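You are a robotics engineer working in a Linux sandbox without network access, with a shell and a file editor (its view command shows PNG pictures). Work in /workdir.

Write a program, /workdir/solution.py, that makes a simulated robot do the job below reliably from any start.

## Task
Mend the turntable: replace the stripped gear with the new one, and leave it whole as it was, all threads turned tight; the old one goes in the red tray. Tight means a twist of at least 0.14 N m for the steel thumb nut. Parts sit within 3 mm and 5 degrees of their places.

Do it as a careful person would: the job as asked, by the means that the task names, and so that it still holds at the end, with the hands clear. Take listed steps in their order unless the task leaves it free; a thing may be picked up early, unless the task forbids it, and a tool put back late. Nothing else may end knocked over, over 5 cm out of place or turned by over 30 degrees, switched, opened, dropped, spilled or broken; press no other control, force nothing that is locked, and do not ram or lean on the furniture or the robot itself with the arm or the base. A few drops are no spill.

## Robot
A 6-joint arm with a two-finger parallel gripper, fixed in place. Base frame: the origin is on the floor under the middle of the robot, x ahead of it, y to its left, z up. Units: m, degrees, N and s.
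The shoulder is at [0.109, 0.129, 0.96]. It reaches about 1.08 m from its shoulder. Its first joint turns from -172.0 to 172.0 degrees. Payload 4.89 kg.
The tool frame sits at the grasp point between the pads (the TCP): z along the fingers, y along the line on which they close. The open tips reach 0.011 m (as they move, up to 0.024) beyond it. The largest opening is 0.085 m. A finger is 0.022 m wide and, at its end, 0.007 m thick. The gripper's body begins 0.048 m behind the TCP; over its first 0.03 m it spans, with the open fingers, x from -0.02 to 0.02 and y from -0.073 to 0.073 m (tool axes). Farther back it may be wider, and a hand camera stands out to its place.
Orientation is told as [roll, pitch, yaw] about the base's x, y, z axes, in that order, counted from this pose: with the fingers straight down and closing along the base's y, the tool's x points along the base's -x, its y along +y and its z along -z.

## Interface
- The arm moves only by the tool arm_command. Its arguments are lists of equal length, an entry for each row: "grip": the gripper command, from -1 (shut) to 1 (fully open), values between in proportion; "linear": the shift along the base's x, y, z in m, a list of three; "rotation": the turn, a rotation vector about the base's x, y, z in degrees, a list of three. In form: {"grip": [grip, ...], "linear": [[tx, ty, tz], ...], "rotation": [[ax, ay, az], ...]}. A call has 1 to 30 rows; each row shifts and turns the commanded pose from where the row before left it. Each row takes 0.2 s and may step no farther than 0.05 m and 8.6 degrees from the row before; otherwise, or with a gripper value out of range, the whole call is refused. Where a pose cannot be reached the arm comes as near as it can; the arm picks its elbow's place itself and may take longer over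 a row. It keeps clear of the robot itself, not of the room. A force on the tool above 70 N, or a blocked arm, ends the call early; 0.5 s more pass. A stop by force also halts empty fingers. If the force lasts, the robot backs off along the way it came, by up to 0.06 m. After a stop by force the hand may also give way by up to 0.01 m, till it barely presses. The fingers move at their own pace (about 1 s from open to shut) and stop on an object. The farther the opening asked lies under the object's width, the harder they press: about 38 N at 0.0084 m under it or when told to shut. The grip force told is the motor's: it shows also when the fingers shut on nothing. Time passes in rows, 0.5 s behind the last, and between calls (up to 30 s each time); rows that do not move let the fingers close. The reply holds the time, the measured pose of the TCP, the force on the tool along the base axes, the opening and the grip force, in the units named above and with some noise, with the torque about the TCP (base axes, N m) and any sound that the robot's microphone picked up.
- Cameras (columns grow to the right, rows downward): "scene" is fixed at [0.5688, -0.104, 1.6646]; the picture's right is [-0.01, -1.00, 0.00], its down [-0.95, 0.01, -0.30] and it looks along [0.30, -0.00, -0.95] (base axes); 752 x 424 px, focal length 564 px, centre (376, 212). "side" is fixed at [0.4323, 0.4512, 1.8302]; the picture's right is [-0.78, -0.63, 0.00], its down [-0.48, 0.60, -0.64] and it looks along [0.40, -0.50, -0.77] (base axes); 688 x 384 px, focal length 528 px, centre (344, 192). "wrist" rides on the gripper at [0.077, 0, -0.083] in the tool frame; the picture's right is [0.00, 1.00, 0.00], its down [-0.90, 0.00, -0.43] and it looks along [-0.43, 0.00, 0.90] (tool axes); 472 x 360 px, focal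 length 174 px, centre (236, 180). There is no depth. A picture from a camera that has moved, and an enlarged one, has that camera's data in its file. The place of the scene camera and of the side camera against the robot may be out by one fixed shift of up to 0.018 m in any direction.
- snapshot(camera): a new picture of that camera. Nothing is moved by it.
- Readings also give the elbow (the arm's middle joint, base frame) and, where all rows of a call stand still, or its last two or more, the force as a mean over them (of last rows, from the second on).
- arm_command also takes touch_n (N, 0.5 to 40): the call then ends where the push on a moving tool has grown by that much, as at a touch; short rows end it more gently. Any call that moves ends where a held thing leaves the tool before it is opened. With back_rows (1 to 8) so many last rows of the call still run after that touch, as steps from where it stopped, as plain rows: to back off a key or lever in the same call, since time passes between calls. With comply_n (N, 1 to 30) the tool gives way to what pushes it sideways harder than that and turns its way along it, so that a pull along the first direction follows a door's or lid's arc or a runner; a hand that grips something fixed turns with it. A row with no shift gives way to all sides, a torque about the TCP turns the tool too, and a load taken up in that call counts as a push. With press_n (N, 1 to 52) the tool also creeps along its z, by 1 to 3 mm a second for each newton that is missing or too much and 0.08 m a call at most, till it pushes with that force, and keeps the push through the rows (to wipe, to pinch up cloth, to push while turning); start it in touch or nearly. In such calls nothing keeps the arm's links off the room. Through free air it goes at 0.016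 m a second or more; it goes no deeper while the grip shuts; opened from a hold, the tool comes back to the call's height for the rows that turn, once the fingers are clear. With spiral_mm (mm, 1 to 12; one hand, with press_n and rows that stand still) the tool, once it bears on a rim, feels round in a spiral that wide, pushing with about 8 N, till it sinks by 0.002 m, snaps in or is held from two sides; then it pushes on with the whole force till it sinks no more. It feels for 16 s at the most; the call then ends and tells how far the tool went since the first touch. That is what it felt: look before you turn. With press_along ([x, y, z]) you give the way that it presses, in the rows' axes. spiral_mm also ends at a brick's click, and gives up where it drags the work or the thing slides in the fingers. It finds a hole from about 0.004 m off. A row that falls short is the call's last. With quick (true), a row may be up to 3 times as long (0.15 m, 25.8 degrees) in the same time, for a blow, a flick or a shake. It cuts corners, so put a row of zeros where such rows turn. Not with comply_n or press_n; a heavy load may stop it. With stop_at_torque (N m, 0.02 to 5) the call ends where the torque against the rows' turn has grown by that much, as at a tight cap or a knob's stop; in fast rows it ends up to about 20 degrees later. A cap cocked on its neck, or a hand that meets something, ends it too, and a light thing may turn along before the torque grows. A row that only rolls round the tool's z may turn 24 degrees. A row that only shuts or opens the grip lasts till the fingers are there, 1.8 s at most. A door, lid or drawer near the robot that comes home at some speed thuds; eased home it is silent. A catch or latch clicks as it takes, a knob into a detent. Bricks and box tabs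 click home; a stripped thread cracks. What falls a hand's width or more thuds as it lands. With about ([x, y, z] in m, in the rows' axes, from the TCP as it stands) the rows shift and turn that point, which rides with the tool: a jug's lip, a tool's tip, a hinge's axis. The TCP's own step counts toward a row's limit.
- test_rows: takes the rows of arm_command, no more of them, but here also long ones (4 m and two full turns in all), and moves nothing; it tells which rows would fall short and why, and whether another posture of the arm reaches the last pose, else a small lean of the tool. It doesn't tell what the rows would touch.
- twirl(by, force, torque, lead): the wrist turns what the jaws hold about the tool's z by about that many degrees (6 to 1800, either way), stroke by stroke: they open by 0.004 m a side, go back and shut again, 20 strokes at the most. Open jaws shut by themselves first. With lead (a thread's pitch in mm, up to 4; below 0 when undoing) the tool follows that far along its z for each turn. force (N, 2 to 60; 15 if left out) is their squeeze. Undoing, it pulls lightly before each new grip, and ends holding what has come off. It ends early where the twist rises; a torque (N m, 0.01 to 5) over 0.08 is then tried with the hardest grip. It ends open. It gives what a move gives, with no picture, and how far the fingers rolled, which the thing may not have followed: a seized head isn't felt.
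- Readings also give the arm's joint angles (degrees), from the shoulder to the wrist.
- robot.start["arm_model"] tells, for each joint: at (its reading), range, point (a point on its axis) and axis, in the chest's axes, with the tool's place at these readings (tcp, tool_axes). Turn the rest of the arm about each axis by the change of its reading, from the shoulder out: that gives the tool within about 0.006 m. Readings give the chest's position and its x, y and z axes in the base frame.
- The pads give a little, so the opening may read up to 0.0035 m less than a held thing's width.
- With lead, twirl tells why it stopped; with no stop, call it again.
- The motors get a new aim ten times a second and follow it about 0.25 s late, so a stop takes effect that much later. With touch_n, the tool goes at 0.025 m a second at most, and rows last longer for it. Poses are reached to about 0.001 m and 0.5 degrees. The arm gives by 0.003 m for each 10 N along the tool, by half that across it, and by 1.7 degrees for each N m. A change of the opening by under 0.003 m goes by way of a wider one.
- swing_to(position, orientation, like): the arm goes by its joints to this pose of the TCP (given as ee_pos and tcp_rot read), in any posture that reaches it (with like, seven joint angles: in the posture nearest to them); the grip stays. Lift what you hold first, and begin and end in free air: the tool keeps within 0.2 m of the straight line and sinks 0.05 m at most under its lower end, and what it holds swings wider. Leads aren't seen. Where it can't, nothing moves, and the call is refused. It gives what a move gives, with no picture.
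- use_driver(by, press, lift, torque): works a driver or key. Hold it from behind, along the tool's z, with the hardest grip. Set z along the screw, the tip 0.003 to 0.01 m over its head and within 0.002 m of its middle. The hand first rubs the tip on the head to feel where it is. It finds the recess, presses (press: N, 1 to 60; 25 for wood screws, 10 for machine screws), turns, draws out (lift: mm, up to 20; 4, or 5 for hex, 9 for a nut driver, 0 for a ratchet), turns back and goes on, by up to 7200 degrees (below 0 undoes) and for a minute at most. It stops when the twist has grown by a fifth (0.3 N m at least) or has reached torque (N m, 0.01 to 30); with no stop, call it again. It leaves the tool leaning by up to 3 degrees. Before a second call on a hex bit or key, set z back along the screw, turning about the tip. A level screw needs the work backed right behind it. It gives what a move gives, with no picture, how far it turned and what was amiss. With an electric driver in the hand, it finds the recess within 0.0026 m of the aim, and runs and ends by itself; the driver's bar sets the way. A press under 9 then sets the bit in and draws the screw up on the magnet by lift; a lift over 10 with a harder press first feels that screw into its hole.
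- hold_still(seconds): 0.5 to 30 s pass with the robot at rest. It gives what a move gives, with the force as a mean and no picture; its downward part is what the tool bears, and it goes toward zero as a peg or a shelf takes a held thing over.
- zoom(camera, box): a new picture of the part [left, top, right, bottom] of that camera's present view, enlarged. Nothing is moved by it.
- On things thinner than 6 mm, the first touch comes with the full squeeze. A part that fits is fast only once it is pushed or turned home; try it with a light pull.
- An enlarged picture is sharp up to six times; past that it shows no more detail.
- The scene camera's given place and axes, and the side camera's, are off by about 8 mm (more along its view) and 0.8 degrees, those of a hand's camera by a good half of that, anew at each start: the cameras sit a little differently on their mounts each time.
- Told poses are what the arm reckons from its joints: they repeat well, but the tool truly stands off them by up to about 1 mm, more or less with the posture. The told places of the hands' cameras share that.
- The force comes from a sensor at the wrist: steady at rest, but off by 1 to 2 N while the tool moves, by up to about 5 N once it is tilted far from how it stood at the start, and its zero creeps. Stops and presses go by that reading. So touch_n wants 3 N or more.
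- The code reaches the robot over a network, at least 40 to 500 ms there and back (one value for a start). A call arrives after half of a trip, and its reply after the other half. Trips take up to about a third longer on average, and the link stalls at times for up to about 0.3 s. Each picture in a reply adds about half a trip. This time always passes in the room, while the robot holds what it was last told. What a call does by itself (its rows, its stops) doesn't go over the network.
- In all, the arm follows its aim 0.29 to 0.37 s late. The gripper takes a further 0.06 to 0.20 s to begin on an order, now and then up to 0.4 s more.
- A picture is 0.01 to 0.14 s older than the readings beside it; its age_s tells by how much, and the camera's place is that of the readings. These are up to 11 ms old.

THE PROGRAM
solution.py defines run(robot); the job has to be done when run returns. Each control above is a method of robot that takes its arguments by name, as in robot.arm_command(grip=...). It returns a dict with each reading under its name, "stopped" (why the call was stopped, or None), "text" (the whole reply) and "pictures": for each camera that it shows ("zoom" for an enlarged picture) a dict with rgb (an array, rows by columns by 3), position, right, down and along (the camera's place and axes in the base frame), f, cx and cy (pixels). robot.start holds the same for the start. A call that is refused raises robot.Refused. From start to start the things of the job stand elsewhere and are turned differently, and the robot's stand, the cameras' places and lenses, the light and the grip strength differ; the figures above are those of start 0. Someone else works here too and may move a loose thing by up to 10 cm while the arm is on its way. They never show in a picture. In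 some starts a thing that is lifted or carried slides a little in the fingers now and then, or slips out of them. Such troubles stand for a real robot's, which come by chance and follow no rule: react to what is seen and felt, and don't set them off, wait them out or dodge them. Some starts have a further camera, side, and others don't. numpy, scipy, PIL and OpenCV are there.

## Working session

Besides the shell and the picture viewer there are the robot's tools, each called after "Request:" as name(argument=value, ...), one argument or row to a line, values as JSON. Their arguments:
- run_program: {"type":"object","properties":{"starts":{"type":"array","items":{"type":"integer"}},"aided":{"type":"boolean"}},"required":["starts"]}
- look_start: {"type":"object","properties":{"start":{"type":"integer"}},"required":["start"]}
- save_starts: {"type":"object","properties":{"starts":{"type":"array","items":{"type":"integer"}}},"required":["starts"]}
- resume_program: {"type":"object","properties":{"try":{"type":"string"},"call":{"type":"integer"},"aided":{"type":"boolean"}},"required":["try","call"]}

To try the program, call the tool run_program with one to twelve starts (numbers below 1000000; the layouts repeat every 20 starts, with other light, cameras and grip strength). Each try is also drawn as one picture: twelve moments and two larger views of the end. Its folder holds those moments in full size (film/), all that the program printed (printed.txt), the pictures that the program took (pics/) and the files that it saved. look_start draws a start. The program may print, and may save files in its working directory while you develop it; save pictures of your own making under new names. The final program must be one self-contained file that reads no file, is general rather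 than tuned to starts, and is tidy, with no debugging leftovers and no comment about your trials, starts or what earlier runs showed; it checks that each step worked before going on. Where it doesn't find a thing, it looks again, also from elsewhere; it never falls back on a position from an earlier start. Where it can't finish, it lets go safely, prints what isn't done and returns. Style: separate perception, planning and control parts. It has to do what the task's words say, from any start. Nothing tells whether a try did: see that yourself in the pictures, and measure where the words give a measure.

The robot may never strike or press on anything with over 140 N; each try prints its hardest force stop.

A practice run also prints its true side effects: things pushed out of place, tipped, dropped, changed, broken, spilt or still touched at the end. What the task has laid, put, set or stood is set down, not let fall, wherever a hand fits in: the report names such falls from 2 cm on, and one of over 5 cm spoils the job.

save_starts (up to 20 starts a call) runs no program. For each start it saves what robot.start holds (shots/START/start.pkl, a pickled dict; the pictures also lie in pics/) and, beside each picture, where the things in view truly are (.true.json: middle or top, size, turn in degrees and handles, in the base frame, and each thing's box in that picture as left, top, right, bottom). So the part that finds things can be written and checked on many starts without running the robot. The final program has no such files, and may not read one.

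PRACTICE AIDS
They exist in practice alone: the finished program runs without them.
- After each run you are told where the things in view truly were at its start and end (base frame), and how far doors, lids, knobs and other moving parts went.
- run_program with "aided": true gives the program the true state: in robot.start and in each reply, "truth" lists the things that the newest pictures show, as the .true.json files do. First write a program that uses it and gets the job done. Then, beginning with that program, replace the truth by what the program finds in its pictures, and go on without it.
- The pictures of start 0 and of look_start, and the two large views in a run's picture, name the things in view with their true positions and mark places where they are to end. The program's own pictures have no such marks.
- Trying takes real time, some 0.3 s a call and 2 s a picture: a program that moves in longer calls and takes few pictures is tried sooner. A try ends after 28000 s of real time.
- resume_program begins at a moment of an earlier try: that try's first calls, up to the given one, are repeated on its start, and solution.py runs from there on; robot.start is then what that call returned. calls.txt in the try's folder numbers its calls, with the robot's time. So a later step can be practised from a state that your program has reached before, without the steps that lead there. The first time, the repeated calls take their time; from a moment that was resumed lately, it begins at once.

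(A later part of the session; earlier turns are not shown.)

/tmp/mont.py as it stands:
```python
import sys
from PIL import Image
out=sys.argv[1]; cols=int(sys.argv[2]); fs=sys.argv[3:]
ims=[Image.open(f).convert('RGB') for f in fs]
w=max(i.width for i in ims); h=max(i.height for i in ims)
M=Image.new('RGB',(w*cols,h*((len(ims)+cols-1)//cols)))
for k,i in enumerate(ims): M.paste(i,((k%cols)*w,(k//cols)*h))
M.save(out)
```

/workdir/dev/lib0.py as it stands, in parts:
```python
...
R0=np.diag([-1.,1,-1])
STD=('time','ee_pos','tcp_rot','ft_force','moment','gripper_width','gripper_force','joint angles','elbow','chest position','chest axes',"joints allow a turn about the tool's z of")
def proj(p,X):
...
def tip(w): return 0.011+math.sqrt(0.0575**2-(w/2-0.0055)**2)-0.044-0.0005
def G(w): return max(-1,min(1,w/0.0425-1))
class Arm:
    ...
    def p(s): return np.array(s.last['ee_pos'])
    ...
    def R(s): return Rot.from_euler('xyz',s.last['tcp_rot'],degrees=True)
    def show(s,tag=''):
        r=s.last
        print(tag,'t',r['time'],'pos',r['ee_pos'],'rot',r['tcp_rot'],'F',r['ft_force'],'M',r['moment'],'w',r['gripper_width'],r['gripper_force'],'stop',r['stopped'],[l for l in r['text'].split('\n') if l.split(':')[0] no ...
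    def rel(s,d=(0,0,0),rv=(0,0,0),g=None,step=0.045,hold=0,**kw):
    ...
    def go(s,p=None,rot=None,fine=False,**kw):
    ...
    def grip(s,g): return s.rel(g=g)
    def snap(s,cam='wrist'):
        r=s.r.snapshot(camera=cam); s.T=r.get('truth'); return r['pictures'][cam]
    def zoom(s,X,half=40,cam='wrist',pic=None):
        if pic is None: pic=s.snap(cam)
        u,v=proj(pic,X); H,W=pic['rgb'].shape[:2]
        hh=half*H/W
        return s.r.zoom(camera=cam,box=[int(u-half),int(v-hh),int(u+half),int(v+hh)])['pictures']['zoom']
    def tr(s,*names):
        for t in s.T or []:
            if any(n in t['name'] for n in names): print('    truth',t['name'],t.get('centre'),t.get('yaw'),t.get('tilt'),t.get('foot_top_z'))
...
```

```bash
cd /workdir; cut -c1-200 runs/004_start0/printed.txt | head -52; python3 /tmp/mont.py /tmp/a.png 3 $(ls runs/004_start0/pics/*zoom.png )
```

```text
above t 4.9 pos [0.7294, -0.0803, 0.7561] rot [-0.1, 0.1, -89.6] F [-0.3, -0.2, 0.0] M [0.02, -0.05, 0.02] w 0.0853 0.0 stop None ['mean force: [-0.04, -0.19, -0.22]']
touch t 7.3 pos [0.7295, -0.0805, 0.7514] rot [0.0, 0.1, -89.6] F [-0.8, 0.2, 0.4] M [-0.04, -0.1, 0.03] w 0.0853 0.1 stop stopped in row 9: the force on the tool changed by as much as was asked; the 
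rest t 8.6 pos [0.7296, -0.0805, 0.7514] rot [0.0, 0.1, -89.6] F [-0.7, 0.3, 0.4] M [-0.05, -0.06, 0.04] w 0.0853 0.1 stop None ['mean force: [-0.5, 0.43, 0.41]']
tip 0.085 0.010514202253363622 0.011399999999999966
above t 11.2 pos [0.7304, -0.0795, 0.765] rot [-0.1, 0.1, -90.1] F [-0.2, 0.4, 0.3] M [-0.1, -0.04, 0.02] w 0.0565 0.0 stop None ['mean force: [-0.14, 0.16, 0.16]']
touch t 13.6 pos [0.7304, -0.0794, 0.7603] rot [0.0, 0.1, -90.1] F [-0.5, 0.4, 0.7] M [-0.07, -0.08, 0.01] w 0.0565 0.1 stop stopped in row 9: the force on the tool changed by as much as was asked; th
rest t 14.9 pos [0.7305, -0.0794, 0.7604] rot [-0.1, 0.1, -90.1] F [-0.4, 0.7, 0.5] M [-0.11, -0.06, 0.02] w 0.0565 0.0 stop None ['mean force: [-0.34, 0.55, 0.59]']
tip 0.056 0.01941502622129182 0.020399999999999974
above t 17.6 pos [0.7296, -0.0803, 0.7693] rot [-0.1, 0.1, -90.1] F [0.1, -0.1, 0.3] M [0.0, -0.01, 0.04] w 0.0304 0.1 stop None ['mean force: [-0.08, -0.04, 0.12]']
touch t 19.9 pos [0.7296, -0.0805, 0.764] rot [0.0, 0.1, -90.1] F [-0.4, 0.1, 0.7] M [-0.04, -0.07, 0.02] w 0.0304 0.2 stop stopped in row 9: the force on the tool changed by as much as was asked; the
rest t 21.3 pos [0.7296, -0.0805, 0.764] rot [-0.1, 0.1, -90.1] F [-0.7, 0.0, 0.5] M [-0.03, -0.1, 0.02] w 0.0304 0.1 stop None ['mean force: [-0.6, 0.0, 0.33]']
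tip 0.03 0.023209787515031305 0.02400000000000002
above t 23.8 pos [0.7305, -0.0794, 0.7701] rot [-0.1, -0.4, -90.1] F [0.0, 0.3, -0.2] M [-0.04, -0.04, 0.03] w 0.0105 0.1 stop None ['mean force: [0.11, 0.26, 0.0]']
touch t 26.0 pos [0.7304, -0.0796, 0.7651] rot [-0.1, -0.4, -90.1] F [-0.5, 0.2, 0.6] M [-0.05, -0.07, 0.03] w 0.0105 0.2 stop stopped in row 8: the force on the tool changed by as much as was asked; 
rest t 27.3 pos [0.7304, -0.0796, 0.7652] rot [-0.1, -0.4, -90.1] F [-0.4, 0.2, 0.2] M [-0.05, -0.06, 0.03] w 0.0105 0.1 stop None ['mean force: [-0.49, 0.22, 0.24]']
tip 0.01 0.023997826045860204 0.0252
deck at t 36.0 pos [0.8398, -0.0429, 0.8289] rot [0.0, -0.4, -90.1] F [-0.2, 0.4, 0.1] M [-0.07, -0.04, 0.0] w 0.0443 0.1 stop None []
gripped t 38.9 pos [0.8398, -0.0429, 0.829] rot [0.0, -0.5, -90.1] F [-0.1, -0.2, -0.2] M [0.01, -0.05, 0.02] w 0.03 37.5 stop None ['mean force: [-0.05, 0.0, -0.07]']
pull t 40.8 pos [0.8397, -0.0429, 0.831] rot [0.0, -0.5, -90.1] F [0.0, 0.0, -1.0] M [-0.01, -0.03, -0.01] w 0.03 38.1 stop None ['mean force: [-0.03, 0.12, -1.05]']
pull t 42.3 pos [0.8398, -0.043, 0.833] rot [0.0, -0.5, -90.1] F [0.2, 0.1, -0.2] M [-0.03, 0.02, 0.0] w 0.03 37.6 stop None ['mean force: [0.13, 0.15, -0.57]']
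pull t 43.9 pos [0.8396, -0.0429, 0.8347] rot [0.0, -0.5, -90.1] F [0.3, 0.4, -1.2] M [-0.09, 0.04, 0.01] w 0.03 38.4 stop None ['mean force: [0.18, 0.18, -0.9]']
lifted t 45.8 pos [0.8398, -0.0431, 0.8546] rot [0.0, -0.4, -90.1] F [0.2, 0.3, -0.7] M [-0.06, 0.02, 0.01] w 0.03 37.6 stop None ['mean force: [0.04, 0.22, -0.54]']
    truth turntable deck [0.84, -0.043, 0.837] -90.0 0 [0.83, 0.843]
put t 54.5 pos [0.8409, 0.1403, 0.7652] rot [0.2, -0.4, -90.1] F [-0.5, 0.5, 0.5] M [-0.08, -0.02, -0.02] w 0.03 37.8 stop stopped in row 7: the force on the tool changed by as much as was asked; the 
open t 55.8 pos [0.8409, 0.1403, 0.7652] rot [0.2, -0.4, -90.2] F [-0.2, 0.6, 0.0] M [-0.07, -0.03, -0.01] w 0.0443 0.0 stop None ['mean force: [-0.34, 0.3, 0.26]']
    truth turntable deck [0.841, 0.14, 0.747] -90.0 0 [0.74, 0.754]
disc at t 68.5 pos [0.8404, -0.0428, 0.8179] rot [0.1, 0.0, -90.1] F [-0.2, 0.1, -0.1] M [-0.04, -0.04, 0.04] w 0.0632 0.1 stop None []
gripped t 71.4 pos [0.8399, -0.0434, 0.8178] rot [0.1, 0.0, -90.1] F [-0.5, -0.1, 0.2] M [-0.03, -0.09, 0.01] w 0.0491 36.7 stop None ['mean force: [-0.45, -0.15, 0.12]']
pull t 73.2 pos [0.8399, -0.0433, 0.8192] rot [0.1, 0.0, -90.1] F [0.7, -0.1, -0.9] M [-0.01, 0.07, 0.0] w 0.0491 37.2 stop None ['mean force: [0.52, 0.14, -0.61]']
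pull t 74.8 pos [0.8397, -0.0435, 0.8211] rot [0.1, 0.0, -90.1] F [-0.3, 0.7, -0.9] M [-0.1, -0.04, -0.02] w 0.0491 36.8 stop None ['mean force: [-0.21, 0.41, -0.63]']
pull t 76.3 pos [0.8397, -0.0433, 0.823] rot [0.1, 0.0, -90.1] F [0.2, 0.4, -0.5] M [-0.1, 0.02, 0.01] w 0.0491 36.8 stop None ['mean force: [0.11, 0.47, -0.55]']
lifted t 78.7 pos [0.8399, -0.0433, 0.8535] rot [0.1, 0.0, -90.1] F [-0.4, -0.1, -0.6] M [-0.02, -0.06, -0.01] w 0.0491 36.7 stop None ['mean force: [-0.29, -0.15, -0.56]']
    truth blue index disc [0.84, -0.043, 0.836] -90.0 0 [0.832, 0.84]
put t 87.0 pos [0.75, 0.1098, 0.7621] rot [-0.4, 0.0, -90.2] F [0.1, -0.1, 0.2] M [-0.03, -0.03, 0.01] w 0.0491 36.8 stop stopped in row 7: the force on the tool changed by as much as was asked; the c
open t 88.3 pos [0.75, 0.1098, 0.7621] rot [-0.4, 0.0, -90.2] F [0.3, 0.0, 0.1] M [-0.04, 0.03, 0.0] w 0.0632 0.1 stop None ['mean force: [0.21, -0.06, 0.02]']
    truth blue index disc [0.75, 0.11, 0.744] -90.0 0 [0.74, 0.748]
motor at t 100.4 pos [0.8398, -0.1302, 0.8239] rot [0.0, 0.1, -90.1] F [0.0, -0.2, 0.0] M [0.02, -0.01, 0.04] w 0.038 0.1 stop None []
gripped t 103.3 pos [0.8399, -0.1302, 0.824] rot [0.0, 0.1, -90.1] F [0.7, 0.0, 0.4] M [-0.03, 0.05, 0.03] w 0.0239 38.4 stop None ['mean force: [0.42, 0.06, 0.24]']
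pull t 105.2 pos [0.8399, -0.1302, 0.8255] rot [0.0, 0.1, -90.1] F [-0.2, -0.3, -1.2] M [0.04, -0.03, 0.01] w 0.0239 37.7 stop None ['mean force: [-0.07, 0.05, -0.93]']
pull t 106.8 pos [0.8399, -0.1302, 0.8272] rot [0.0, 0.1, -90.1] F [-0.1, 0.1, -1.3] M [-0.05, -0.01, 0.0] w 0.0239 37.5 stop None ['mean force: [-0.13, 0.09, -1.07]']
pull t 108.3 pos [0.8397, -0.13, 0.8291] rot [0.0, 0.1, -90.1] F [-0.2, 0.6, -0.8] M [-0.1, -0.05, 0.0] w 0.0239 37.6 stop None ['mean force: [-0.21, 0.63, -1.02]']
lifted t 111.0 pos [0.8397, -0.1301, 0.8697] rot [0.0, 0.1, -90.1] F [0.5, 0.5, -1.3] M [-0.1, 0.05, -0.01] w 0.0239 38.1 stop None ['mean force: [0.19, 0.21, -1.35]']
    truth turntable motor [0.84, -0.13, 0.842] -90.0 0 [0.817, 0.867]
    truth wooden motor rest [0.965, -0.16, 0.75] -90.0 0 [0.74, 0.761]
put t 120.4 pos [0.965, -0.1605, 0.7952] rot [0.2, 0.0, -90.1] F [0.2, -0.1, 0.6] M [-0.01, -0.02, 0.01] w 0.0239 37.9 stop stopped in row 8: the force on the tool changed by as much as was asked; the
open t 121.5 pos [0.965, -0.1605, 0.7952] rot [0.2, 0.0, -90.1] F [0.0, -0.1, 0.2] M [0.01, -0.02, 0.02] w 0.0376 0.1 stop None ['mean force: [0.16, 0.01, 0.1]']
    truth turntable motor [0.965, -0.16, 0.767] -90.0 0 [0.742, 0.792]
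    truth wooden motor rest [0.965, -0.16, 0.75] -90.0 0 [0.74, 0.761]
nut t 133.0 pos [0.8399, 0.0123, 0.8142] rot [-0.2, 0.0, -89.6] F [0.2, 0.5, -0.3] M [-0.1, 0.0, 0.02] w 0.0357 0.1 stop None []
twirl t 187.7 pos [0.8402, 0.0121, 0.8171] rot [0.5, -0.2, 90.2] F [0.3, -0.2, -0.2] M [0.0, 0.05, 0.02] w 0.0328 0.0 stop None ['mean force: [0.02, -0.49, -0.47]', 'fingers rolled: -720.0', 'strokes:
    truth steel thumb nut [0.84, 0.012, 0.797] -90.0 0 [0.792, 0.803]
    truth steel thumb nut [0.84, -0.173, 0.795] -90.0 0 [0.79, 0.801]
```

View /tmp/a.png

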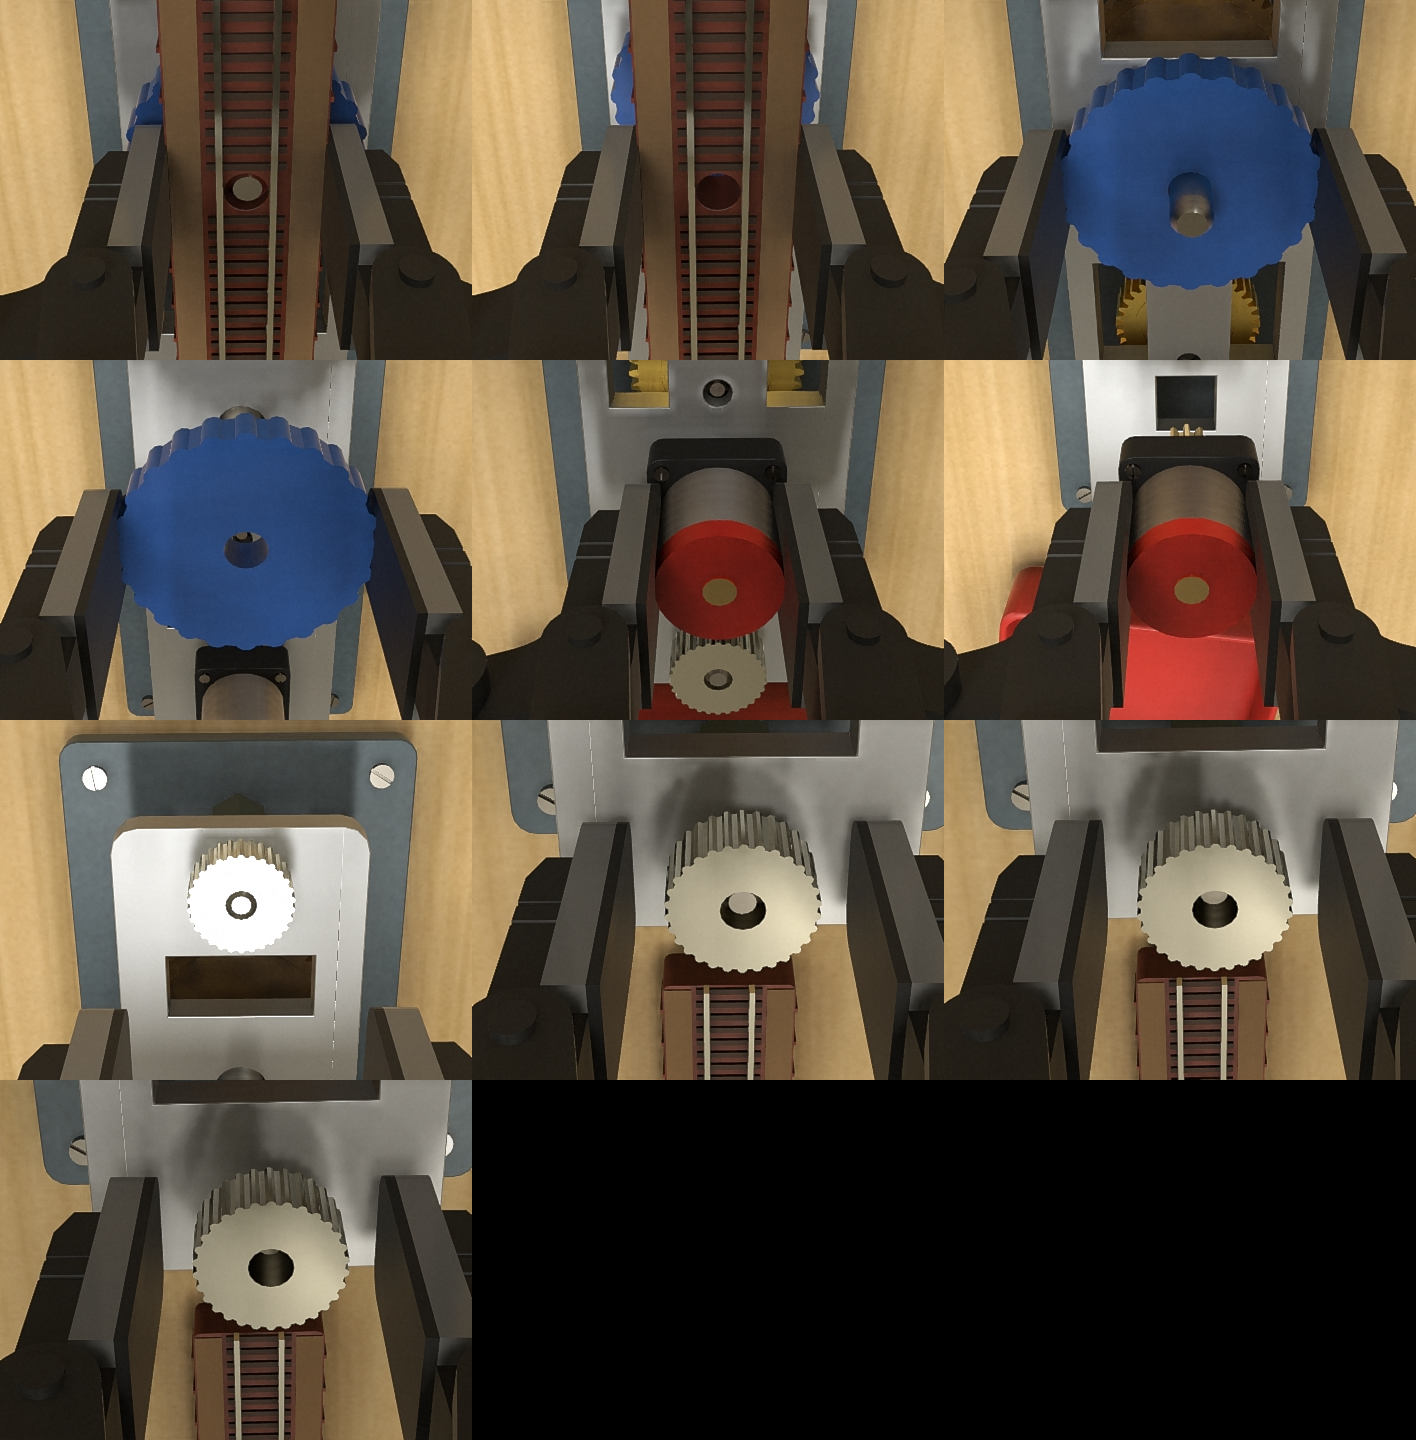

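```bash
cd /workdir; cat dev/lib0.py > solution.py; cat >> solution.py <<'EOF'
def run(robot):
    a=Arm(robot); B=np.array([0.84,-0.08,0]); t0=time.time()
    P=lambda x,y,z: B+[x,y,z]
    def take(name,xy,w,ztip,lift,yaw=-90):
        a.go([a.p[0],a.p[1],0.88]); a.go(P(*xy,0.88),yaw,g=G(w+0.014),fine=True)
        a.go(P(*xy,ztip+tip(w)),yaw,fine=True); a.show(name+' at')
        a.grip(-1); a.rel(hold=2); a.show('gripped'); a.zoom(a.p+[0,0,-0.02],60)
        for k in range(2):
            a.rel([0,0,0.003],step=0.001,hold=2); a.show('pull')
        a.rel([0,0,lift],step=0.005,hold=2); a.show('lifted'); a.zoom(a.p+[0,0,-0.02],60); a.tr(name)
    def put(name,xy,w,z,yaw=-90):
        a.go(P(*xy,a.p[2]),yaw,step=0.03); a.go(P(*xy,z+0.004),yaw,fine=True); a.rel([0,0,-0.008],step=0.001,touch_n=4); a.show('put')
        a.grip(G(w+0.014)); a.show('open'); a.rel([0,0,0.04]); a.snap(); a.tr(name)
    a.last=robot.twirl(by=-1800,force=30,lead=-1.0); a.show('twirl'); a.zoom(a.p+[0,0,-0.02],45); a.tr('nut'); print(time.time()-t0)
    if a.last['gripper_force']>3:
        a.g=-1
        a.rel([0,0,0.02],step=0.005,hold=2); a.show('lift'); a.zoom(a.p+[0,0,-0.02],45); a.tr('nut')
        a.go(rot=0); put('nut',(-0.09,0.12),0.022,0.7415+tip(0.022))
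    else: return
    a.go([a.p[0],a.p[1],0.88]); a.go(P(0,-0.0928,0.88),-90,g=G(0.032),fine=True)
    a.go(P(0,-0.0928,0.7915+tip(0.022)),-90,fine=True); a.show('nut')
    def roll(deg,dz,g,**kw):
        n=math.ceil(abs(deg)/23.9)
        ax=-(a.R.as_matrix()@R0)[:,2]
        a.last=robot.arm_command(grip=[g]*n,linear=[[0,0,dz/n]]*n,rotation=[(ax*deg/n).tolist()]*n,**kw)
    lim=a.last["joints allow a turn about the tool's z of"]; print(lim, a.last['joint angles'])
    j6=a.last['joint angles'][6]
    roll(j6-165,0,a.g); a.show('wound'); print(a.last['joint angles'])
    for k in range(14):
        a.grip(-1); a.show('gripped')
        try: roll(330,0.00092,-1)
        except robot.Refused as e:
            print('refused',e); roll(330,0.00092,-1,quick=True)
        a.show('rolled')
        a.rel([0,0,0.0015],hold=3); a.show('pulled'); f=a.last['mean force'][2]
        if f>-1.5 and k>3: break
        a.rel([0,0,-0.0015])
        a.grip(G(0.030)); roll(-330,0,a.g); a.show('back'); 
        if k%3==2: a.snap(); a.tr('nut')
    print(time.time()-t0)
    a.rel([0,0,0.02],step=0.005,hold=2); a.show('lift'); a.zoom(a.p+[0,0,-0.02],45); a.tr('nut')
    roll(-165,0,-1)
    put('nut',(-0.09,0.07),0.022,0.7415+tip(0.022))
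    a.go([a.p[0],a.p[1],0.88]); a.go(P(0.02,0,0.87),0,g=1); a.zoom(P(0,0,0.79),110)
    take('plate',(0,-0.001),0.056,0.783,0.04); put('plate',(-0.095,-0.07),0.056,0.741+tip(0.056))
    a.go([a.p[0],a.p[1],0.88]); a.go(P(0.02,0,0.86),0,g=1); pic=a.snap(); a.zoom(P(0,0,0.77),110,pic=pic); a.zoom(P(0,0.0,0.77),55,pic=pic)
EOF
```

```text
(no output)
```

Request:
resume_program(
  try="004_start0",
  call=119,
  aided=true,
)

```text
start 0: the program ran to its end; ended at 504 s after 113 calls; force stops 0; side effects: none; picture: runs/005_start0/film.png
truly, at the start (base frame, m): new gear middle [0.962, -0.294, 0.771], turned 49.0 degrees; black step gear middle [0.84, -0.077, 0.766], turned -90.0 degrees; brass step gear middle [0.84, -0.106, 0.771], turned -90.0 degrees; aluminium bearing plate middle [0.84, -0.081, 0.786], turned -90.0 degrees; turntable motor middle [0.84, -0.13, 0.796], turned -90.0 degrees; blue index disc middle [0.84, -0.043, 0.8], turned -90.0 degrees; turntable deck middle [0.84, -0.043, 0.811], turned -90.0 degrees; steel thumb nut middle [0.84, -0.173, 0.795], turned -90.0 degrees; stripped gear middle [0.84, -0.043, 0.783], turned -90.0 degrees; red tray top [0.819, -0.284, 0.744], turned 171.0 degrees; turntable base middle [0.84, -0.08, 0.77], turned -90.0 degrees
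truly, at the end (base frame, m): new gear middle [0.962, -0.294, 0.771], turned 49.0 degrees; black step gear middle [0.84, -0.077, 0.766], turned -90.0 degrees; brass step gear middle [0.84, -0.106, 0.771], turned -90.0 degrees; aluminium bearing plate middle [0.745, -0.15, 0.744], turned -90.0 degrees; turntable motor middle [0.965, -0.16, 0.767], turned -90.0 degrees; blue index disc middle [0.75, 0.11, 0.744], turned -90.0 degrees; turntable deck middle [0.841, 0.14, 0.747], turned -90.0 degrees; steel thumb nut middle [0.75, 0.039, 0.745], turned -90.0 degrees; steel thumb nut middle [0.75, -0.01, 0.745], turned -174.0 degrees; stripped gear middle [0.84, -0.043, 0.783], turned -90.0 degrees; red tray top [0.826, -0.287, 0.744], turned 168.0 degrees; turntable base middle [0.84, -0.08, 0.77], turned -90.0 degrees; wooden motor rest middle [0.965, -0.16, 0.75], turned -90.0 degrees; red tray middle [0.826, -0.287, 0.755], turned 168.0 degrees; turntable leaflet middle [1.107, -0.024, 0.873], turned -90.0 degrees; black switch cap middle [0.91, 0.225, 0.748], turned -90.0 degrees
, -0.05, 0.01] w 0.0216 37.8 stop None ['mean force: [0.12, 0.3, -0.41]']
    truth steel thumb nut [0.75, 0.039, 0.745] -90.0 0 [0.74, 0.751]
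    truth steel thumb nut [0.84, -0.173, 0.823] 59.0 1 [0.818, 0.829]
put t 461.9 pos [0.7502, -0.0097, 0.7679] rot [0.0, 0.0, -90.1] F [0.3, 0.3, -0.2] M [-0.06, -0.01, 0.03] w 0.0216 38.3 stop stopped in row 4: the force on the tool changed by as much as was asked; the commanded pose now lies on the row's line, as far along as the tool got ["stopped in row 4: the force on the tool changed by as much as was asked; the commanded pose now lies on the row's line, as far along as the tool got"]
open t 463.3 pos [0.7502, -0.0097, 0.7679] rot [0.0, 0.0, -90.1] F [-0.2, 0.2, 0.0] M [-0.03, -0.05, 0.02] w 0.0357 0.0 stop None ['mean force: [0.01, 0.37, 0.05]']
    truth steel thumb nut [0.75, 0.039, 0.745] -90.0 0 [0.74, 0.751]
    truth steel thumb nut [0.75, -0.01, 0.745] -174.0 0 [0.74, 0.751]
plate at t 478.7 pos [0.8401, -0.0809, 0.8026] rot [0.3, -0.3, -90.3] F [0.2, 0.5, -0.7] M [-0.11, 0.02, 0.04] w 0.0699 0.1 stop None []
gripped t 482.3 pos [0.8401, -0.081, 0.8025] rot [0.2, -0.3, -90.3] F [0.3, 0.4, -0.7] M [-0.13, 0.0, 0.04] w 0.0561 37.2 stop None ['mean force: [0.26, 0.5, -0.38]']
pull t 484.3 pos [0.8399, -0.0807, 0.8044] rot [0.2, -0.2, -90.3] F [0.0, 0.7, -2.4] M [-0.12, -0.01, 0.03] w 0.0561 37.3 stop None ['mean force: [0.09, 0.42, -2.38]']
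pull t 486.0 pos [0.8402, -0.0809, 0.8072] rot [0.2, -0.2, -90.3] F [0.7, 0.7, -2.4] M [-0.14, 0.1, 0.03] w 0.0561 37.3 stop None ['mean force: [0.45, 0.43, -2.28]']
lifted t 488.8 pos [0.8404, -0.0806, 0.8483] rot [0.2, -0.2, -90.3] F [-0.2, 0.6, -2.3] M [-0.11, -0.07, 0.03] w 0.0561 38.2 stop None ['mean force: [-0.14, 0.37, -2.12]']
    truth aluminium bearing plate [0.84, -0.08, 0.832] -90.0 0 [0.828, 0.836]
put t 496.9 pos [0.745, -0.1506, 0.7607] rot [0.0, -0.5, -89.8] F [0.7, 0.2, -0.9] M [0.03, 0.05, 0.01] w 0.0561 37.4 stop stopped in row 8: the force on the tool changed by as much as was asked; the commanded pose now lies on the row's line, as far along as the tool got ["stopped in row 8: the force on the tool changed by as much as was asked; the commanded pose now lies on the row's line, as far along as the tool got"]
open t 498.3 pos [0.7451, -0.1506, 0.7608] rot [0.0, -0.6, -89.7] F [0.3, 0.2, 0.0] M [-0.05, 0.02, 0.03] w 0.0708 0.1 stop None ['mean force: [0.43, 0.05, -0.17]']
    truth aluminium bearing plate [0.745, -0.15, 0.744] -90.0 0 [0.74, 0.748]
```

```bash
cd /workdir; cut -c1-220 runs/005_start0/printed.txt | head -62; python3 /tmp/mont.py /tmp/a.png 3 $(ls runs/005_start0/pics/*zoom.png )
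```

```text
twirl t 334.6 pos [0.8399, 0.0121, 0.8263] rot [0.5, 0.0, 139.5] F [0.1, 0.5, -1.2] M [-0.1, 0.0, -0.02] w 0.0221 37.9 stop it has come off its thread and is still held ['fingers rolled: -230.0', 'strokes: 2', 'stopped: 
    truth steel thumb nut [0.84, 0.012, 0.806] 140.0 1 [0.801, 0.812]
    truth steel thumb nut [0.84, -0.173, 0.795] -90.0 0 [0.79, 0.801]
27.939849138259888
lift t 336.8 pos [0.84, 0.0122, 0.8462] rot [0.5, 0.0, 139.5] F [0.3, -0.4, -0.7] M [0.02, 0.03, 0.0] w 0.0221 37.5 stop None ['mean force: [0.06, -0.38, -0.6]']
    truth steel thumb nut [0.84, 0.012, 0.826] 140.0 1 [0.821, 0.832]
    truth steel thumb nut [0.84, -0.173, 0.795] -90.0 0 [0.79, 0.801]
put t 350.1 pos [0.7498, 0.0397, 0.7657] rot [0.1, 0.2, -90.0] F [0.3, 0.7, 0.9] M [-0.11, -0.04, 0.03] w 0.0221 37.8 stop stopped in row 7: the force on the tool changed by as much as was asked; the commanded pose now l
open t 351.5 pos [0.7498, 0.0397, 0.7657] rot [0.1, 0.2, -90.0] F [0.0, 0.9, 0.5] M [-0.15, -0.02, 0.04] w 0.0359 0.1 stop None ['mean force: [0.24, 0.79, 0.47]']
    truth steel thumb nut [0.75, 0.039, 0.745] -90.0 0 [0.74, 0.751]
    truth steel thumb nut [0.84, -0.173, 0.795] -90.0 0 [0.79, 0.801]
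nut t 362.6 pos [0.8404, -0.1732, 0.8153] rot [-0.4, -0.3, -90.0] F [0.3, 0.4, 0.0] M [-0.07, 0.03, 0.03] w 0.0319 0.1 stop None []
[100.0, -240.0] [-22.0, 51.8, 0.0, 63.2, 114.7, 90.4, 68.0]
wound t 364.4 pos [0.8401, -0.1731, 0.815] rot [0.4, -0.3, 172.6] F [0.0, -0.2, -0.1] M [0.0, -0.01, 0.03] w 0.0319 0.1 stop None []
[-22.0, 51.7, 0.0, 63.4, 115.0, 90.4, 165.4]
gripped t 365.9 pos [0.8402, -0.1728, 0.8152] rot [0.3, -0.2, 172.6] F [0.4, 1.9, 0.3] M [-0.05, 0.01, 0.0] w 0.0216 37.8 stop None ['mean force: [0.06, 0.99, 0.09]']
rolled t 369.5 pos [0.8399, -0.1725, 0.8158] rot [0.4, -0.1, 142.5] F [-1.2, 0.1, -0.4] M [0.06, -0.17, 0.02] w 0.0216 37.7 stop None []
pulled t 371.0 pos [0.84, -0.1725, 0.8158] rot [0.5, -0.1, 142.9] F [-0.3, -0.1, -5.4] M [0.04, -0.02, 0.02] w 0.0216 37.8 stop None ['mean force: [0.22, 0.06, -4.84]']
back t 376.6 pos [0.8399, -0.1727, 0.8163] rot [0.3, -0.2, 172.6] F [0.1, 0.6, -0.1] M [-0.1, -0.01, 0.04] w 0.0296 0.0 stop None []
gripped t 378.0 pos [0.84, -0.1728, 0.8165] rot [0.3, -0.2, 172.6] F [0.1, 0.9, 0.0] M [-0.02, 0.0, 0.03] w 0.0221 38.1 stop None ['mean force: [0.13, 0.6, 0.15]']
rolled t 381.5 pos [0.8401, -0.1727, 0.8175] rot [0.4, -0.1, 142.7] F [-0.4, 1.4, -0.4] M [-0.15, -0.08, -0.01] w 0.0221 37.9 stop None []
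pulled t 383.1 pos [0.8401, -0.1727, 0.8175] rot [0.3, -0.2, 142.7] F [-0.2, 0.8, -6.0] M [-0.05, -0.1, 0.05] w 0.0221 37.7 stop None ['mean force: [0.13, 0.75, -4.62]']
back t 389.4 pos [0.8401, -0.1732, 0.8175] rot [0.4, -0.4, 172.8] F [0.4, 0.9, -0.2] M [-0.18, 0.04, 0.02] w 0.0304 0.2 stop None []
gripped t 391.0 pos [0.8401, -0.1727, 0.8174] rot [0.4, -0.4, 172.8] F [0.2, 2.2, -0.2] M [-0.02, -0.02, 0.0] w 0.0216 37.6 stop None ['mean force: [0.22, 1.84, -0.03]']
rolled t 395.4 pos [0.8401, -0.1726, 0.8185] rot [0.4, -0.1, 142.6] F [-0.8, 0.7, -2.2] M [-0.02, -0.22, 0.03] w 0.0216 37.7 stop None []
pulled t 397.0 pos [0.8403, -0.1726, 0.8186] rot [0.5, -0.1, 142.6] F [-1.0, 0.4, -5.7] M [-0.04, -0.17, 0.02] w 0.0216 38.1 stop None ['mean force: [-1.03, 0.94, -5.57]']
back t 404.2 pos [0.8397, -0.173, 0.8193] rot [0.4, -0.2, 172.8] F [0.1, 0.0, 0.1] M [-0.03, 0.0, 0.01] w 0.0296 0.0 stop None []
    truth steel thumb nut [0.75, 0.039, 0.745] -90.0 0 [0.74, 0.751]
    truth steel thumb nut [0.84, -0.173, 0.798] 179.0 0 [0.793, 0.804]
gripped t 405.9 pos [0.8396, -0.1728, 0.819] rot [0.4, -0.8, 172.9] F [-1.1, 0.8, 0.0] M [-0.01, -0.04, 0.02] w 0.0216 37.4 stop None ['mean force: [-0.44, 0.43, -0.11]']
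rolled t 410.4 pos [0.8396, -0.1726, 0.82] rot [0.7, -0.1, 142.8] F [-0.6, -0.1, -1.9] M [0.04, -0.08, 0.01] w 0.0216 37.6 stop None []
pulled t 412.0 pos [0.8397, -0.1724, 0.82] rot [0.7, -0.1, 142.8] F [-0.5, 0.2, -6.6] M [0.09, -0.07, 0.01] w 0.0216 37.3 stop None ['mean force: [0.17, 0.05, -6.45]']
back t 419.7 pos [0.8399, -0.1725, 0.8208] rot [0.7, -0.5, 172.7] F [-0.2, 0.5, -0.2] M [-0.11, -0.05, 0.02] w 0.0296 0.0 stop None []
gripped t 421.1 pos [0.8398, -0.1725, 0.8207] rot [0.6, -0.6, 172.7] F [-0.2, 0.2, -0.3] M [-0.02, -0.05, 0.03] w 0.0221 38.1 stop None ['mean force: [0.0, 0.41, -0.21]']
rolled t 424.6 pos [0.8397, -0.1725, 0.8215] rot [0.8, -0.1, 142.9] F [-0.4, 1.0, 0.5] M [0.02, -0.14, 0.0] w 0.0221 37.9 stop None []
pulled t 426.2 pos [0.8397, -0.1725, 0.8215] rot [0.7, -0.2, 142.9] F [-0.2, 0.2, -5.7] M [0.05, -0.1, 0.03] w 0.0221 37.9 stop None ['mean force: [0.03, 0.18, -4.88]']
back t 431.8 pos [0.8397, -0.1726, 0.8219] rot [0.9, -0.6, 172.7] F [0.1, -0.4, 0.1] M [0.04, 0.0, 0.02] w 0.0304 0.0 stop None []
gripped t 433.4 pos [0.8398, -0.1726, 0.8224] rot [0.9, -0.6, 172.7] F [0.5, 1.1, 0.4] M [-0.02, 0.0, 0.03] w 0.0216 37.4 stop None ['mean force: [0.32, 0.73, 0.29]']
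rolled t 436.9 pos [0.8399, -0.1725, 0.8231] rot [0.8, 0.0, 142.9] F [-0.3, 0.6, 0.0] M [0.01, -0.08, 0.02] w 0.0216 37.7 stop None []
pulled t 438.5 pos [0.8399, -0.1725, 0.8231] rot [0.9, 0.0, 142.9] F [0.0, 0.4, -5.1] M [-0.04, -0.03, 0.04] w 0.0216 37.2 stop None ['mean force: [0.45, 0.23, -4.2]']
back t 444.8 pos [0.8399, -0.1729, 0.8236] rot [0.9, -0.4, 172.8] F [0.1, 0.4, -0.3] M [-0.09, -0.01, 0.02] w 0.0296 0.0 stop None []
    truth steel thumb nut [0.75, 0.039, 0.745] -90.0 0 [0.74, 0.751]
    truth steel thumb nut [0.84, -0.173, 0.801] 89.0 0 [0.795, 0.806]
gripped t 446.3 pos [0.84, -0.1727, 0.8236] rot [0.8, -0.4, 172.9] F [-0.2, 1.2, 0.4] M [0.01, -0.06, 0.01] w 0.0221 38.0 stop None ['mean force: [-0.17, 0.85, 0.11]']
rolled t 449.9 pos [0.8402, -0.1728, 0.8242] rot [1.0, 0.1, 142.7] F [0.8, 0.0, 0.3] M [-0.02, 0.08, 0.02] w 0.0216 37.5 stop None []
pulled t 451.4 pos [0.8399, -0.1728, 0.8262] rot [1.0, 0.1, 142.6] F [-0.1, 0.4, -0.6] M [-0.07, -0.03, 0.01] w 0.0216 37.3 stop None ['mean force: [-0.09, 0.55, -0.5]']
209.32087802886963
lift t 453.4 pos [0.84, -0.1728, 0.8461] rot [1.0, 0.1, 142.6] F [-0.2, 0.7, -0.3] M [-0.12, -0.05, 0.01] w 0.0216 37.8 stop None ['mean force: [0.12, 0.3, -0.41]']
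    truth steel thumb nut [0.75, 0.039, 0.745] -90.0 0 [0.74, 0.751]
    truth steel thumb nut [0.84, -0.173, 0.823] 59.0 1 [0.818, 0.829]
put t 461.9 pos [0.7502, -0.0097, 0.7679] rot [0.0, 0.0, -90.1] F [0.3, 0.3, -0.2] M [-0.06, -0.01, 0.03] w 0.0216 38.3 stop stopped in row 4: the force on the tool changed by as much as was asked; the commanded pose now
open t 463.3 pos [0.7502, -0.0097, 0.7679] rot [0.0, 0.0, -90.1] F [-0.2, 0.2, 0.0] M [-0.03, -0.05, 0.02] w 0.0357 0.0 stop None ['mean force: [0.01, 0.37, 0.05]']
    truth steel thumb nut [0.75, 0.039, 0.745] -90.0 0 [0.74, 0.751]
    truth steel thumb nut [0.75, -0.01, 0.745] -174.0 0 [0.74, 0.751]
plate at t 478.7 pos [0.8401, -0.0809, 0.8026] rot [0.3, -0.3, -90.3] F [0.2, 0.5, -0.7] M [-0.11, 0.02, 0.04] w 0.0699 0.1 stop None []
gripped t 482.3 pos [0.8401, -0.081, 0.8025] rot [0.2, -0.3, -90.3] F [0.3, 0.4, -0.7] M [-0.13, 0.0, 0.04] w 0.0561 37.2 stop None ['mean force: [0.26, 0.5, -0.38]']
pull t 484.3 pos [0.8399, -0.0807, 0.8044] rot [0.2, -0.2, -90.3] F [0.0, 0.7, -2.4] M [-0.12, -0.01, 0.03] w 0.0561 37.3 stop None ['mean force: [0.09, 0.42, -2.38]']
pull t 486.0 pos [0.8402, -0.0809, 0.8072] rot [0.2, -0.2, -90.3] F [0.7, 0.7, -2.4] M [-0.14, 0.1, 0.03] w 0.0561 37.3 stop None ['mean force: [0.45, 0.43, -2.28]']
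lifted t 488.8 pos [0.8404, -0.0806, 0.8483] rot [0.2, -0.2, -90.3] F [-0.2, 0.6, -2.3] M [-0.11, -0.07, 0.03] w 0.0561 38.2 stop None ['mean force: [-0.14, 0.37, -2.12]']
    truth aluminium bearing plate [0.84, -0.08, 0.832] -90.0 0 [0.828, 0.836]
put t 496.9 pos [0.745, -0.1506, 0.7607] rot [0.0, -0.5, -89.8] F [0.7, 0.2, -0.9] M [0.03, 0.05, 0.01] w 0.0561 37.4 stop stopped in row 8: the force on the tool changed by as much as was asked; the commanded pose now l
open t 498.3 pos [0.7451, -0.1506, 0.7608] rot [0.0, -0.6, -89.7] F [0.3, 0.2, 0.0] M [-0.05, 0.02, 0.03] w 0.0708 0.1 stop None ['mean force: [0.43, 0.05, -0.17]']
```

View /tmp/a.png

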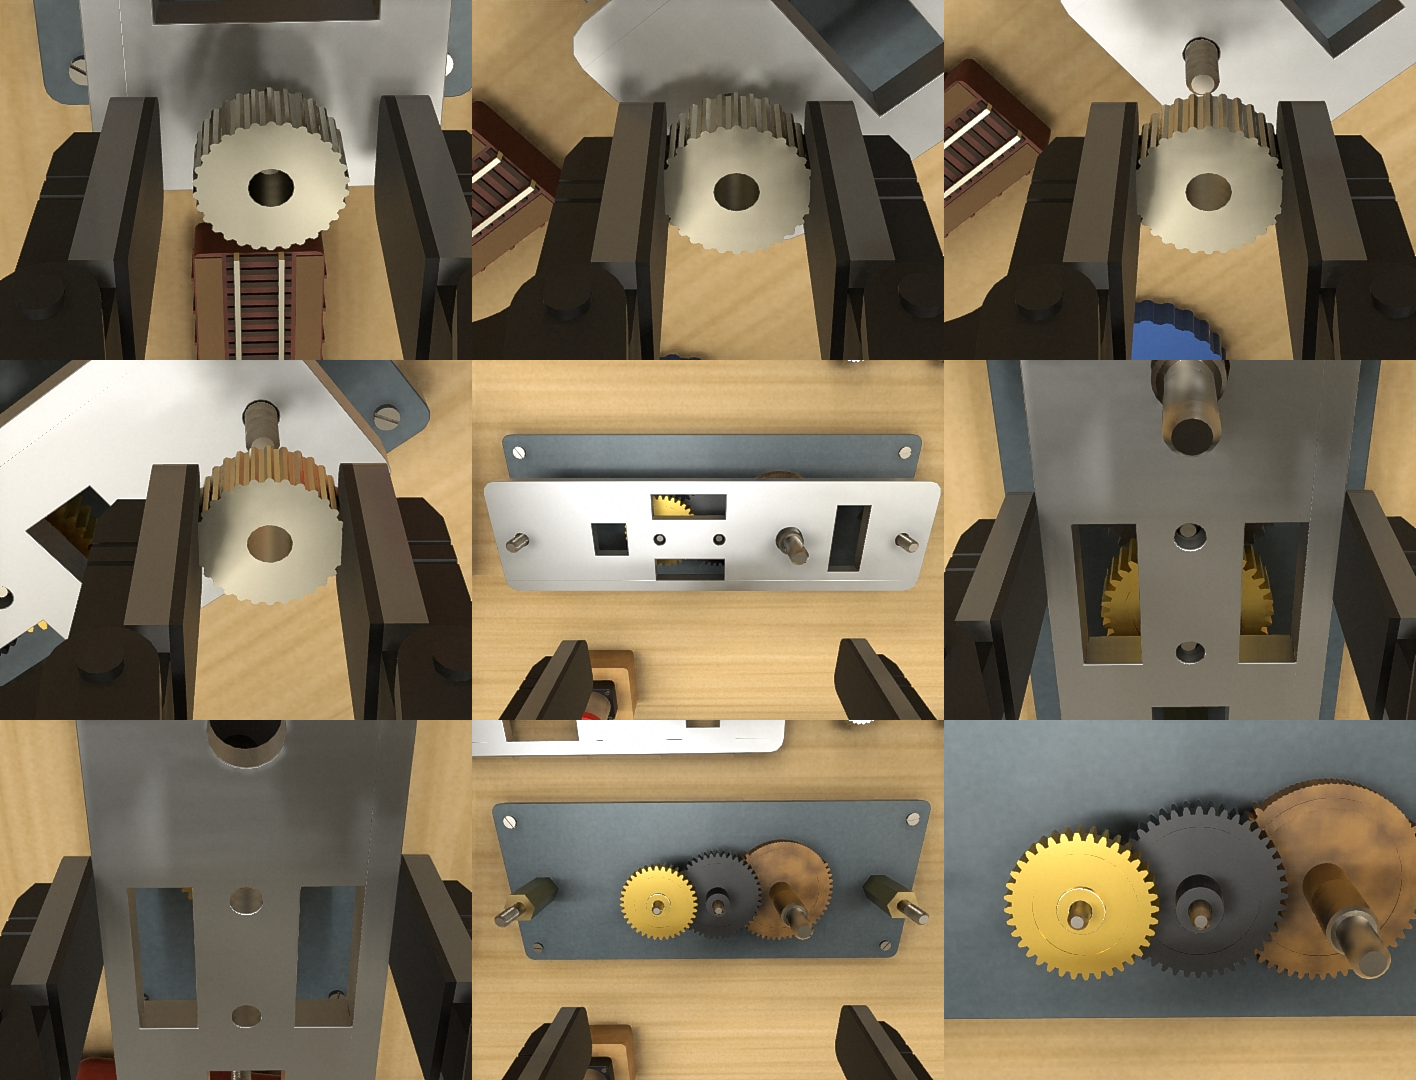

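```bash
cd /workdir; cat > dev/ex_common.py <<'EOF'
def mk(robot):
    a=Arm(robot); B=np.array([0.84,-0.08,0])
    P=lambda x,y,z: B+[x,y,z]
    def take(name,xy,w,ztip,lift,yaw=-90,zs=0.87):
        a.go([a.p[0],a.p[1],zs]); a.go(P(*xy,zs),yaw,g=G(w+0.014),fine=True)
        a.go(P(*xy,ztip+tip(w)),yaw,fine=True)
        a.grip(-1); a.show(name+' gripped')
        a.rel([0,0,0.004],step=0.001,hold=2); a.show('pull')
        a.rel([0,0,lift],step=0.008,hold=2); a.show('lifted'); a.zoom(a.p+[0,0,-0.02],60); a.tr(name)
    def put(name,xy,w,z,yaw=-90):
        a.go(P(*xy,a.p[2]),yaw,step=0.03); a.go(P(*xy,z+0.004),yaw,fine=True); a.rel([0,0,-0.008],step=0.001,touch_n=4); a.show('put')
        a.grip(G(w+0.014)); a.rel([0,0,0.04]); a.snap(); a.tr(name)
    def fit(name,xy,w,z,drop,yaw=-90,**kw):
        a.go(P(*xy,a.p[2]),yaw,step=0.03); a.go(P(*xy,z+drop),yaw,fine=True); a.zoom(a.p+[0,0,-0.02],60)
        a.rel([0,0,-drop-0.003],step=0.002,touch_n=5); a.show('fit'); print('   left',a.p[2]-z)
        a.last=robot.arm_command(grip=[a.g]*5,linear=[[0,0,0]]*5,rotation=[[0,0,0]]*5,press_n=10,**kw); a.show('press'); print('   left',a.p[2]-z)
        a.grip(G(w+0.010)); a.rel([0,0,0.04]); a.zoom(a.p+[0,0,-0.06],45); a.tr(name)
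    return a,P,take,put,fit
EOF
cat dev/lib0.py dev/ex_common.py > solution.py; cat >> solution.py <<'EOF'
def run(robot):
    a,P,take,put,fit=mk(robot)
    take('brass',(0,-0.026),0.035,0.771,0.03); put('brass',(0.1,0.02),0.035,0.750+tip(0.035))
    take('black',(0,0.003),0.043,0.762,0.04); put('black',(0.1,0.09),0.043,0.750+tip(0.043))
    take('stripped',(0,0.037),0.053,0.753,0.06); put('stripped',(-0.014,-0.207),0.053,0.745+tip(0.053),yaw=-90)
    a.go([a.p[0],a.p[1],0.88]); a.go(P(0.0,0,0.84),0,g=1); pic=a.snap(); a.zoom(P(0,0,0.77),130,pic=pic); a.zoom(P(0,0.0,0.77),55,pic=pic)
    a.go(P(0.04,0,0.86),[0,-30,0]); pic=a.snap(); a.zoom(P(0,0,0.77),130,pic=pic); a.zoom(P(0,0.0,0.77),55,pic=pic); a.zoom(P(0,0.093,0.78),40,pic=pic)
    a.go(P(0,0,0.88),-90)
    take('new',(0.122,-0.214),0.053,0.741,0.075)
    fit('new',(0,0.037),0.053,0.753+tip(0.053),0.04)
    take('black',(0.1,0.09),0.043,0.750,0.065); fit('black',(0,0.003),0.043,0.762+tip(0.043),0.04)
    take('brass',(0.1,0.02),0.035,0.750,0.065); fit('brass',(0,-0.026),0.035,0.771+tip(0.035),0.03)
EOF
```

```text
(no output)
```

Request:
resume_program(
  try="005_start0",
  call=232,
  aided=true,
)

```text
start 0: the program crashed; ended at 587 s after 73 calls; force stops 0; side effects: none; picture: runs/006_start0/film.png
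truly, at the start (base frame, m): new gear middle [0.962, -0.294, 0.771], turned 49.0 degrees; black step gear middle [0.84, -0.077, 0.766], turned -90.0 degrees; brass step gear middle [0.84, -0.106, 0.771], turned -90.0 degrees; aluminium bearing plate middle [0.84, -0.081, 0.786], turned -90.0 degrees; turntable motor middle [0.84, -0.13, 0.796], turned -90.0 degrees; blue index disc middle [0.84, -0.043, 0.8], turned -90.0 degrees; turntable deck middle [0.84, -0.043, 0.811], turned -90.0 degrees; steel thumb nut middle [0.84, -0.173, 0.795], turned -90.0 degrees; stripped gear middle [0.84, -0.043, 0.783], turned -90.0 degrees; red tray top [0.819, -0.284, 0.744], turned 171.0 degrees; turntable base middle [0.84, -0.08, 0.77], turned -90.0 degrees
truly, at the end (base frame, m): new gear middle [0.962, -0.294, 0.771], turned 49.0 degrees; black step gear middle [0.94, 0.009, 0.754], turned -90.0 degrees; brass step gear middle [0.94, -0.059, 0.75], turned -90.0 degrees; aluminium bearing plate middle [0.745, -0.15, 0.744], turned -90.0 degrees; turntable motor middle [0.965, -0.16, 0.767], turned -90.0 degrees; blue index disc middle [0.75, 0.11, 0.744], turned -90.0 degrees; turntable deck middle [0.841, 0.14, 0.747], turned -90.0 degrees; steel thumb nut middle [0.75, 0.039, 0.745], turned -90.0 degrees; stripped gear middle [0.826, -0.286, 0.775], turned -69.0 degrees; red tray top [0.826, -0.287, 0.744], turned 168.0 degrees; turntable base middle [0.84, -0.079, 0.77], turned -90.0 degrees; wooden motor rest middle [0.965, -0.16, 0.75], turned -90.0 degrees; turntable leaflet middle [1.107, -0.024, 0.873], turned -90.0 degrees; red tray middle [0.826, -0.287, 0.755], turned 168.0 degrees; black switch cap middle [0.91, 0.225, 0.748], turned -90.0 degrees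; black switch cap middle [0.97, 0.225, 0.748], turned -90.0 degrees
ed; the commanded pose now lies on the row's line, as far along as the tool got ["stopped in row 7: the force on the tool changed by as much as was asked; the commanded pose now lies on the row's line, as far along as the tool got"]
    truth black step gear [0.94, 0.009, 0.754] -90.0 0 [0.74, 0.768]
    truth black switch cap [0.91, 0.225, 0.748] -90.0 0 [0.74, 0.756]
    truth black switch cap [0.97, 0.225, 0.748] -90.0 0 [0.74, 0.756]
stripped gripped t 566.9 pos [0.8404, -0.043, 0.7732] rot [-0.1, -0.2, -90.0] F [0.1, 0.7, -0.1] M [-0.14, -0.01, 0.04] w 0.0527 37.4 stop None ['mean force: [0.05, 0.61, 0.22]']
pull t 568.9 pos [0.8401, -0.043, 0.7777] rot [-0.1, -0.2, -90.0] F [0.4, 0.2, -1.0] M [-0.04, 0.04, 0.03] w 0.0527 37.1 stop None ['mean force: [0.16, 0.22, -0.83]']
lifted t 571.6 pos [0.84, -0.043, 0.8367] rot [-0.1, -0.2, -90.0] F [0.5, 0.6, -1.0] M [-0.1, 0.05, 0.02] w 0.0527 37.6 stop None ['mean force: [0.44, 0.69, -1.04]']
    truth stripped gear [0.84, -0.042, 0.847] -69.0 0 [0.816, 0.878]
put t 578.7 pos [0.8261, -0.2872, 0.7653] rot [0.0, 0.1, -90.0] F [0.1, 0.1, 0.3] M [-0.03, 0.02, 0.05] w 0.0527 37.3 stop stopped in row 8: the force on the tool changed by as much as was asked; the commanded pose now lies on the row's line, as far along as the tool got ["stopped in row 8: the force on the tool changed by as much as was asked; the commanded pose now lies on the row's line, as far along as the tool got"]
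    truth stripped gear [0.826, -0.286, 0.775] -69.0 0 [0.744, 0.806]
Traceback (most recent call last):
  File "solution.py", line 79, in run
    a.go(P(0.04,0,0.86),[0,-30,0]); pic=a.snap(); a.zoom(P(0,0,0.77),130,pic=pic); a.zoom(P(0,0.0,0.77),55,pic=pic); a.zoom(P(0,0.093,0.78),40,pic=pic)
                                                  ~~~~~~^^^^^^^^^^^^^^^^^^^^^^^^^
  File "solution.py", line 47, in zoom
    return s.r.zoom(camera=cam,box=[int(u-half),int(v-hh),int(u+half),int(v+hh)])['pictures']['zoom']
           ~~~~~~~~^^^^^^^^^^^^^^^^^^^^^^^^^^^^^^^^^^^^^^^^^^^^^^^^^^^^^^^^^^^^^^
Refused: -3 is not a number from 0 to 360
```

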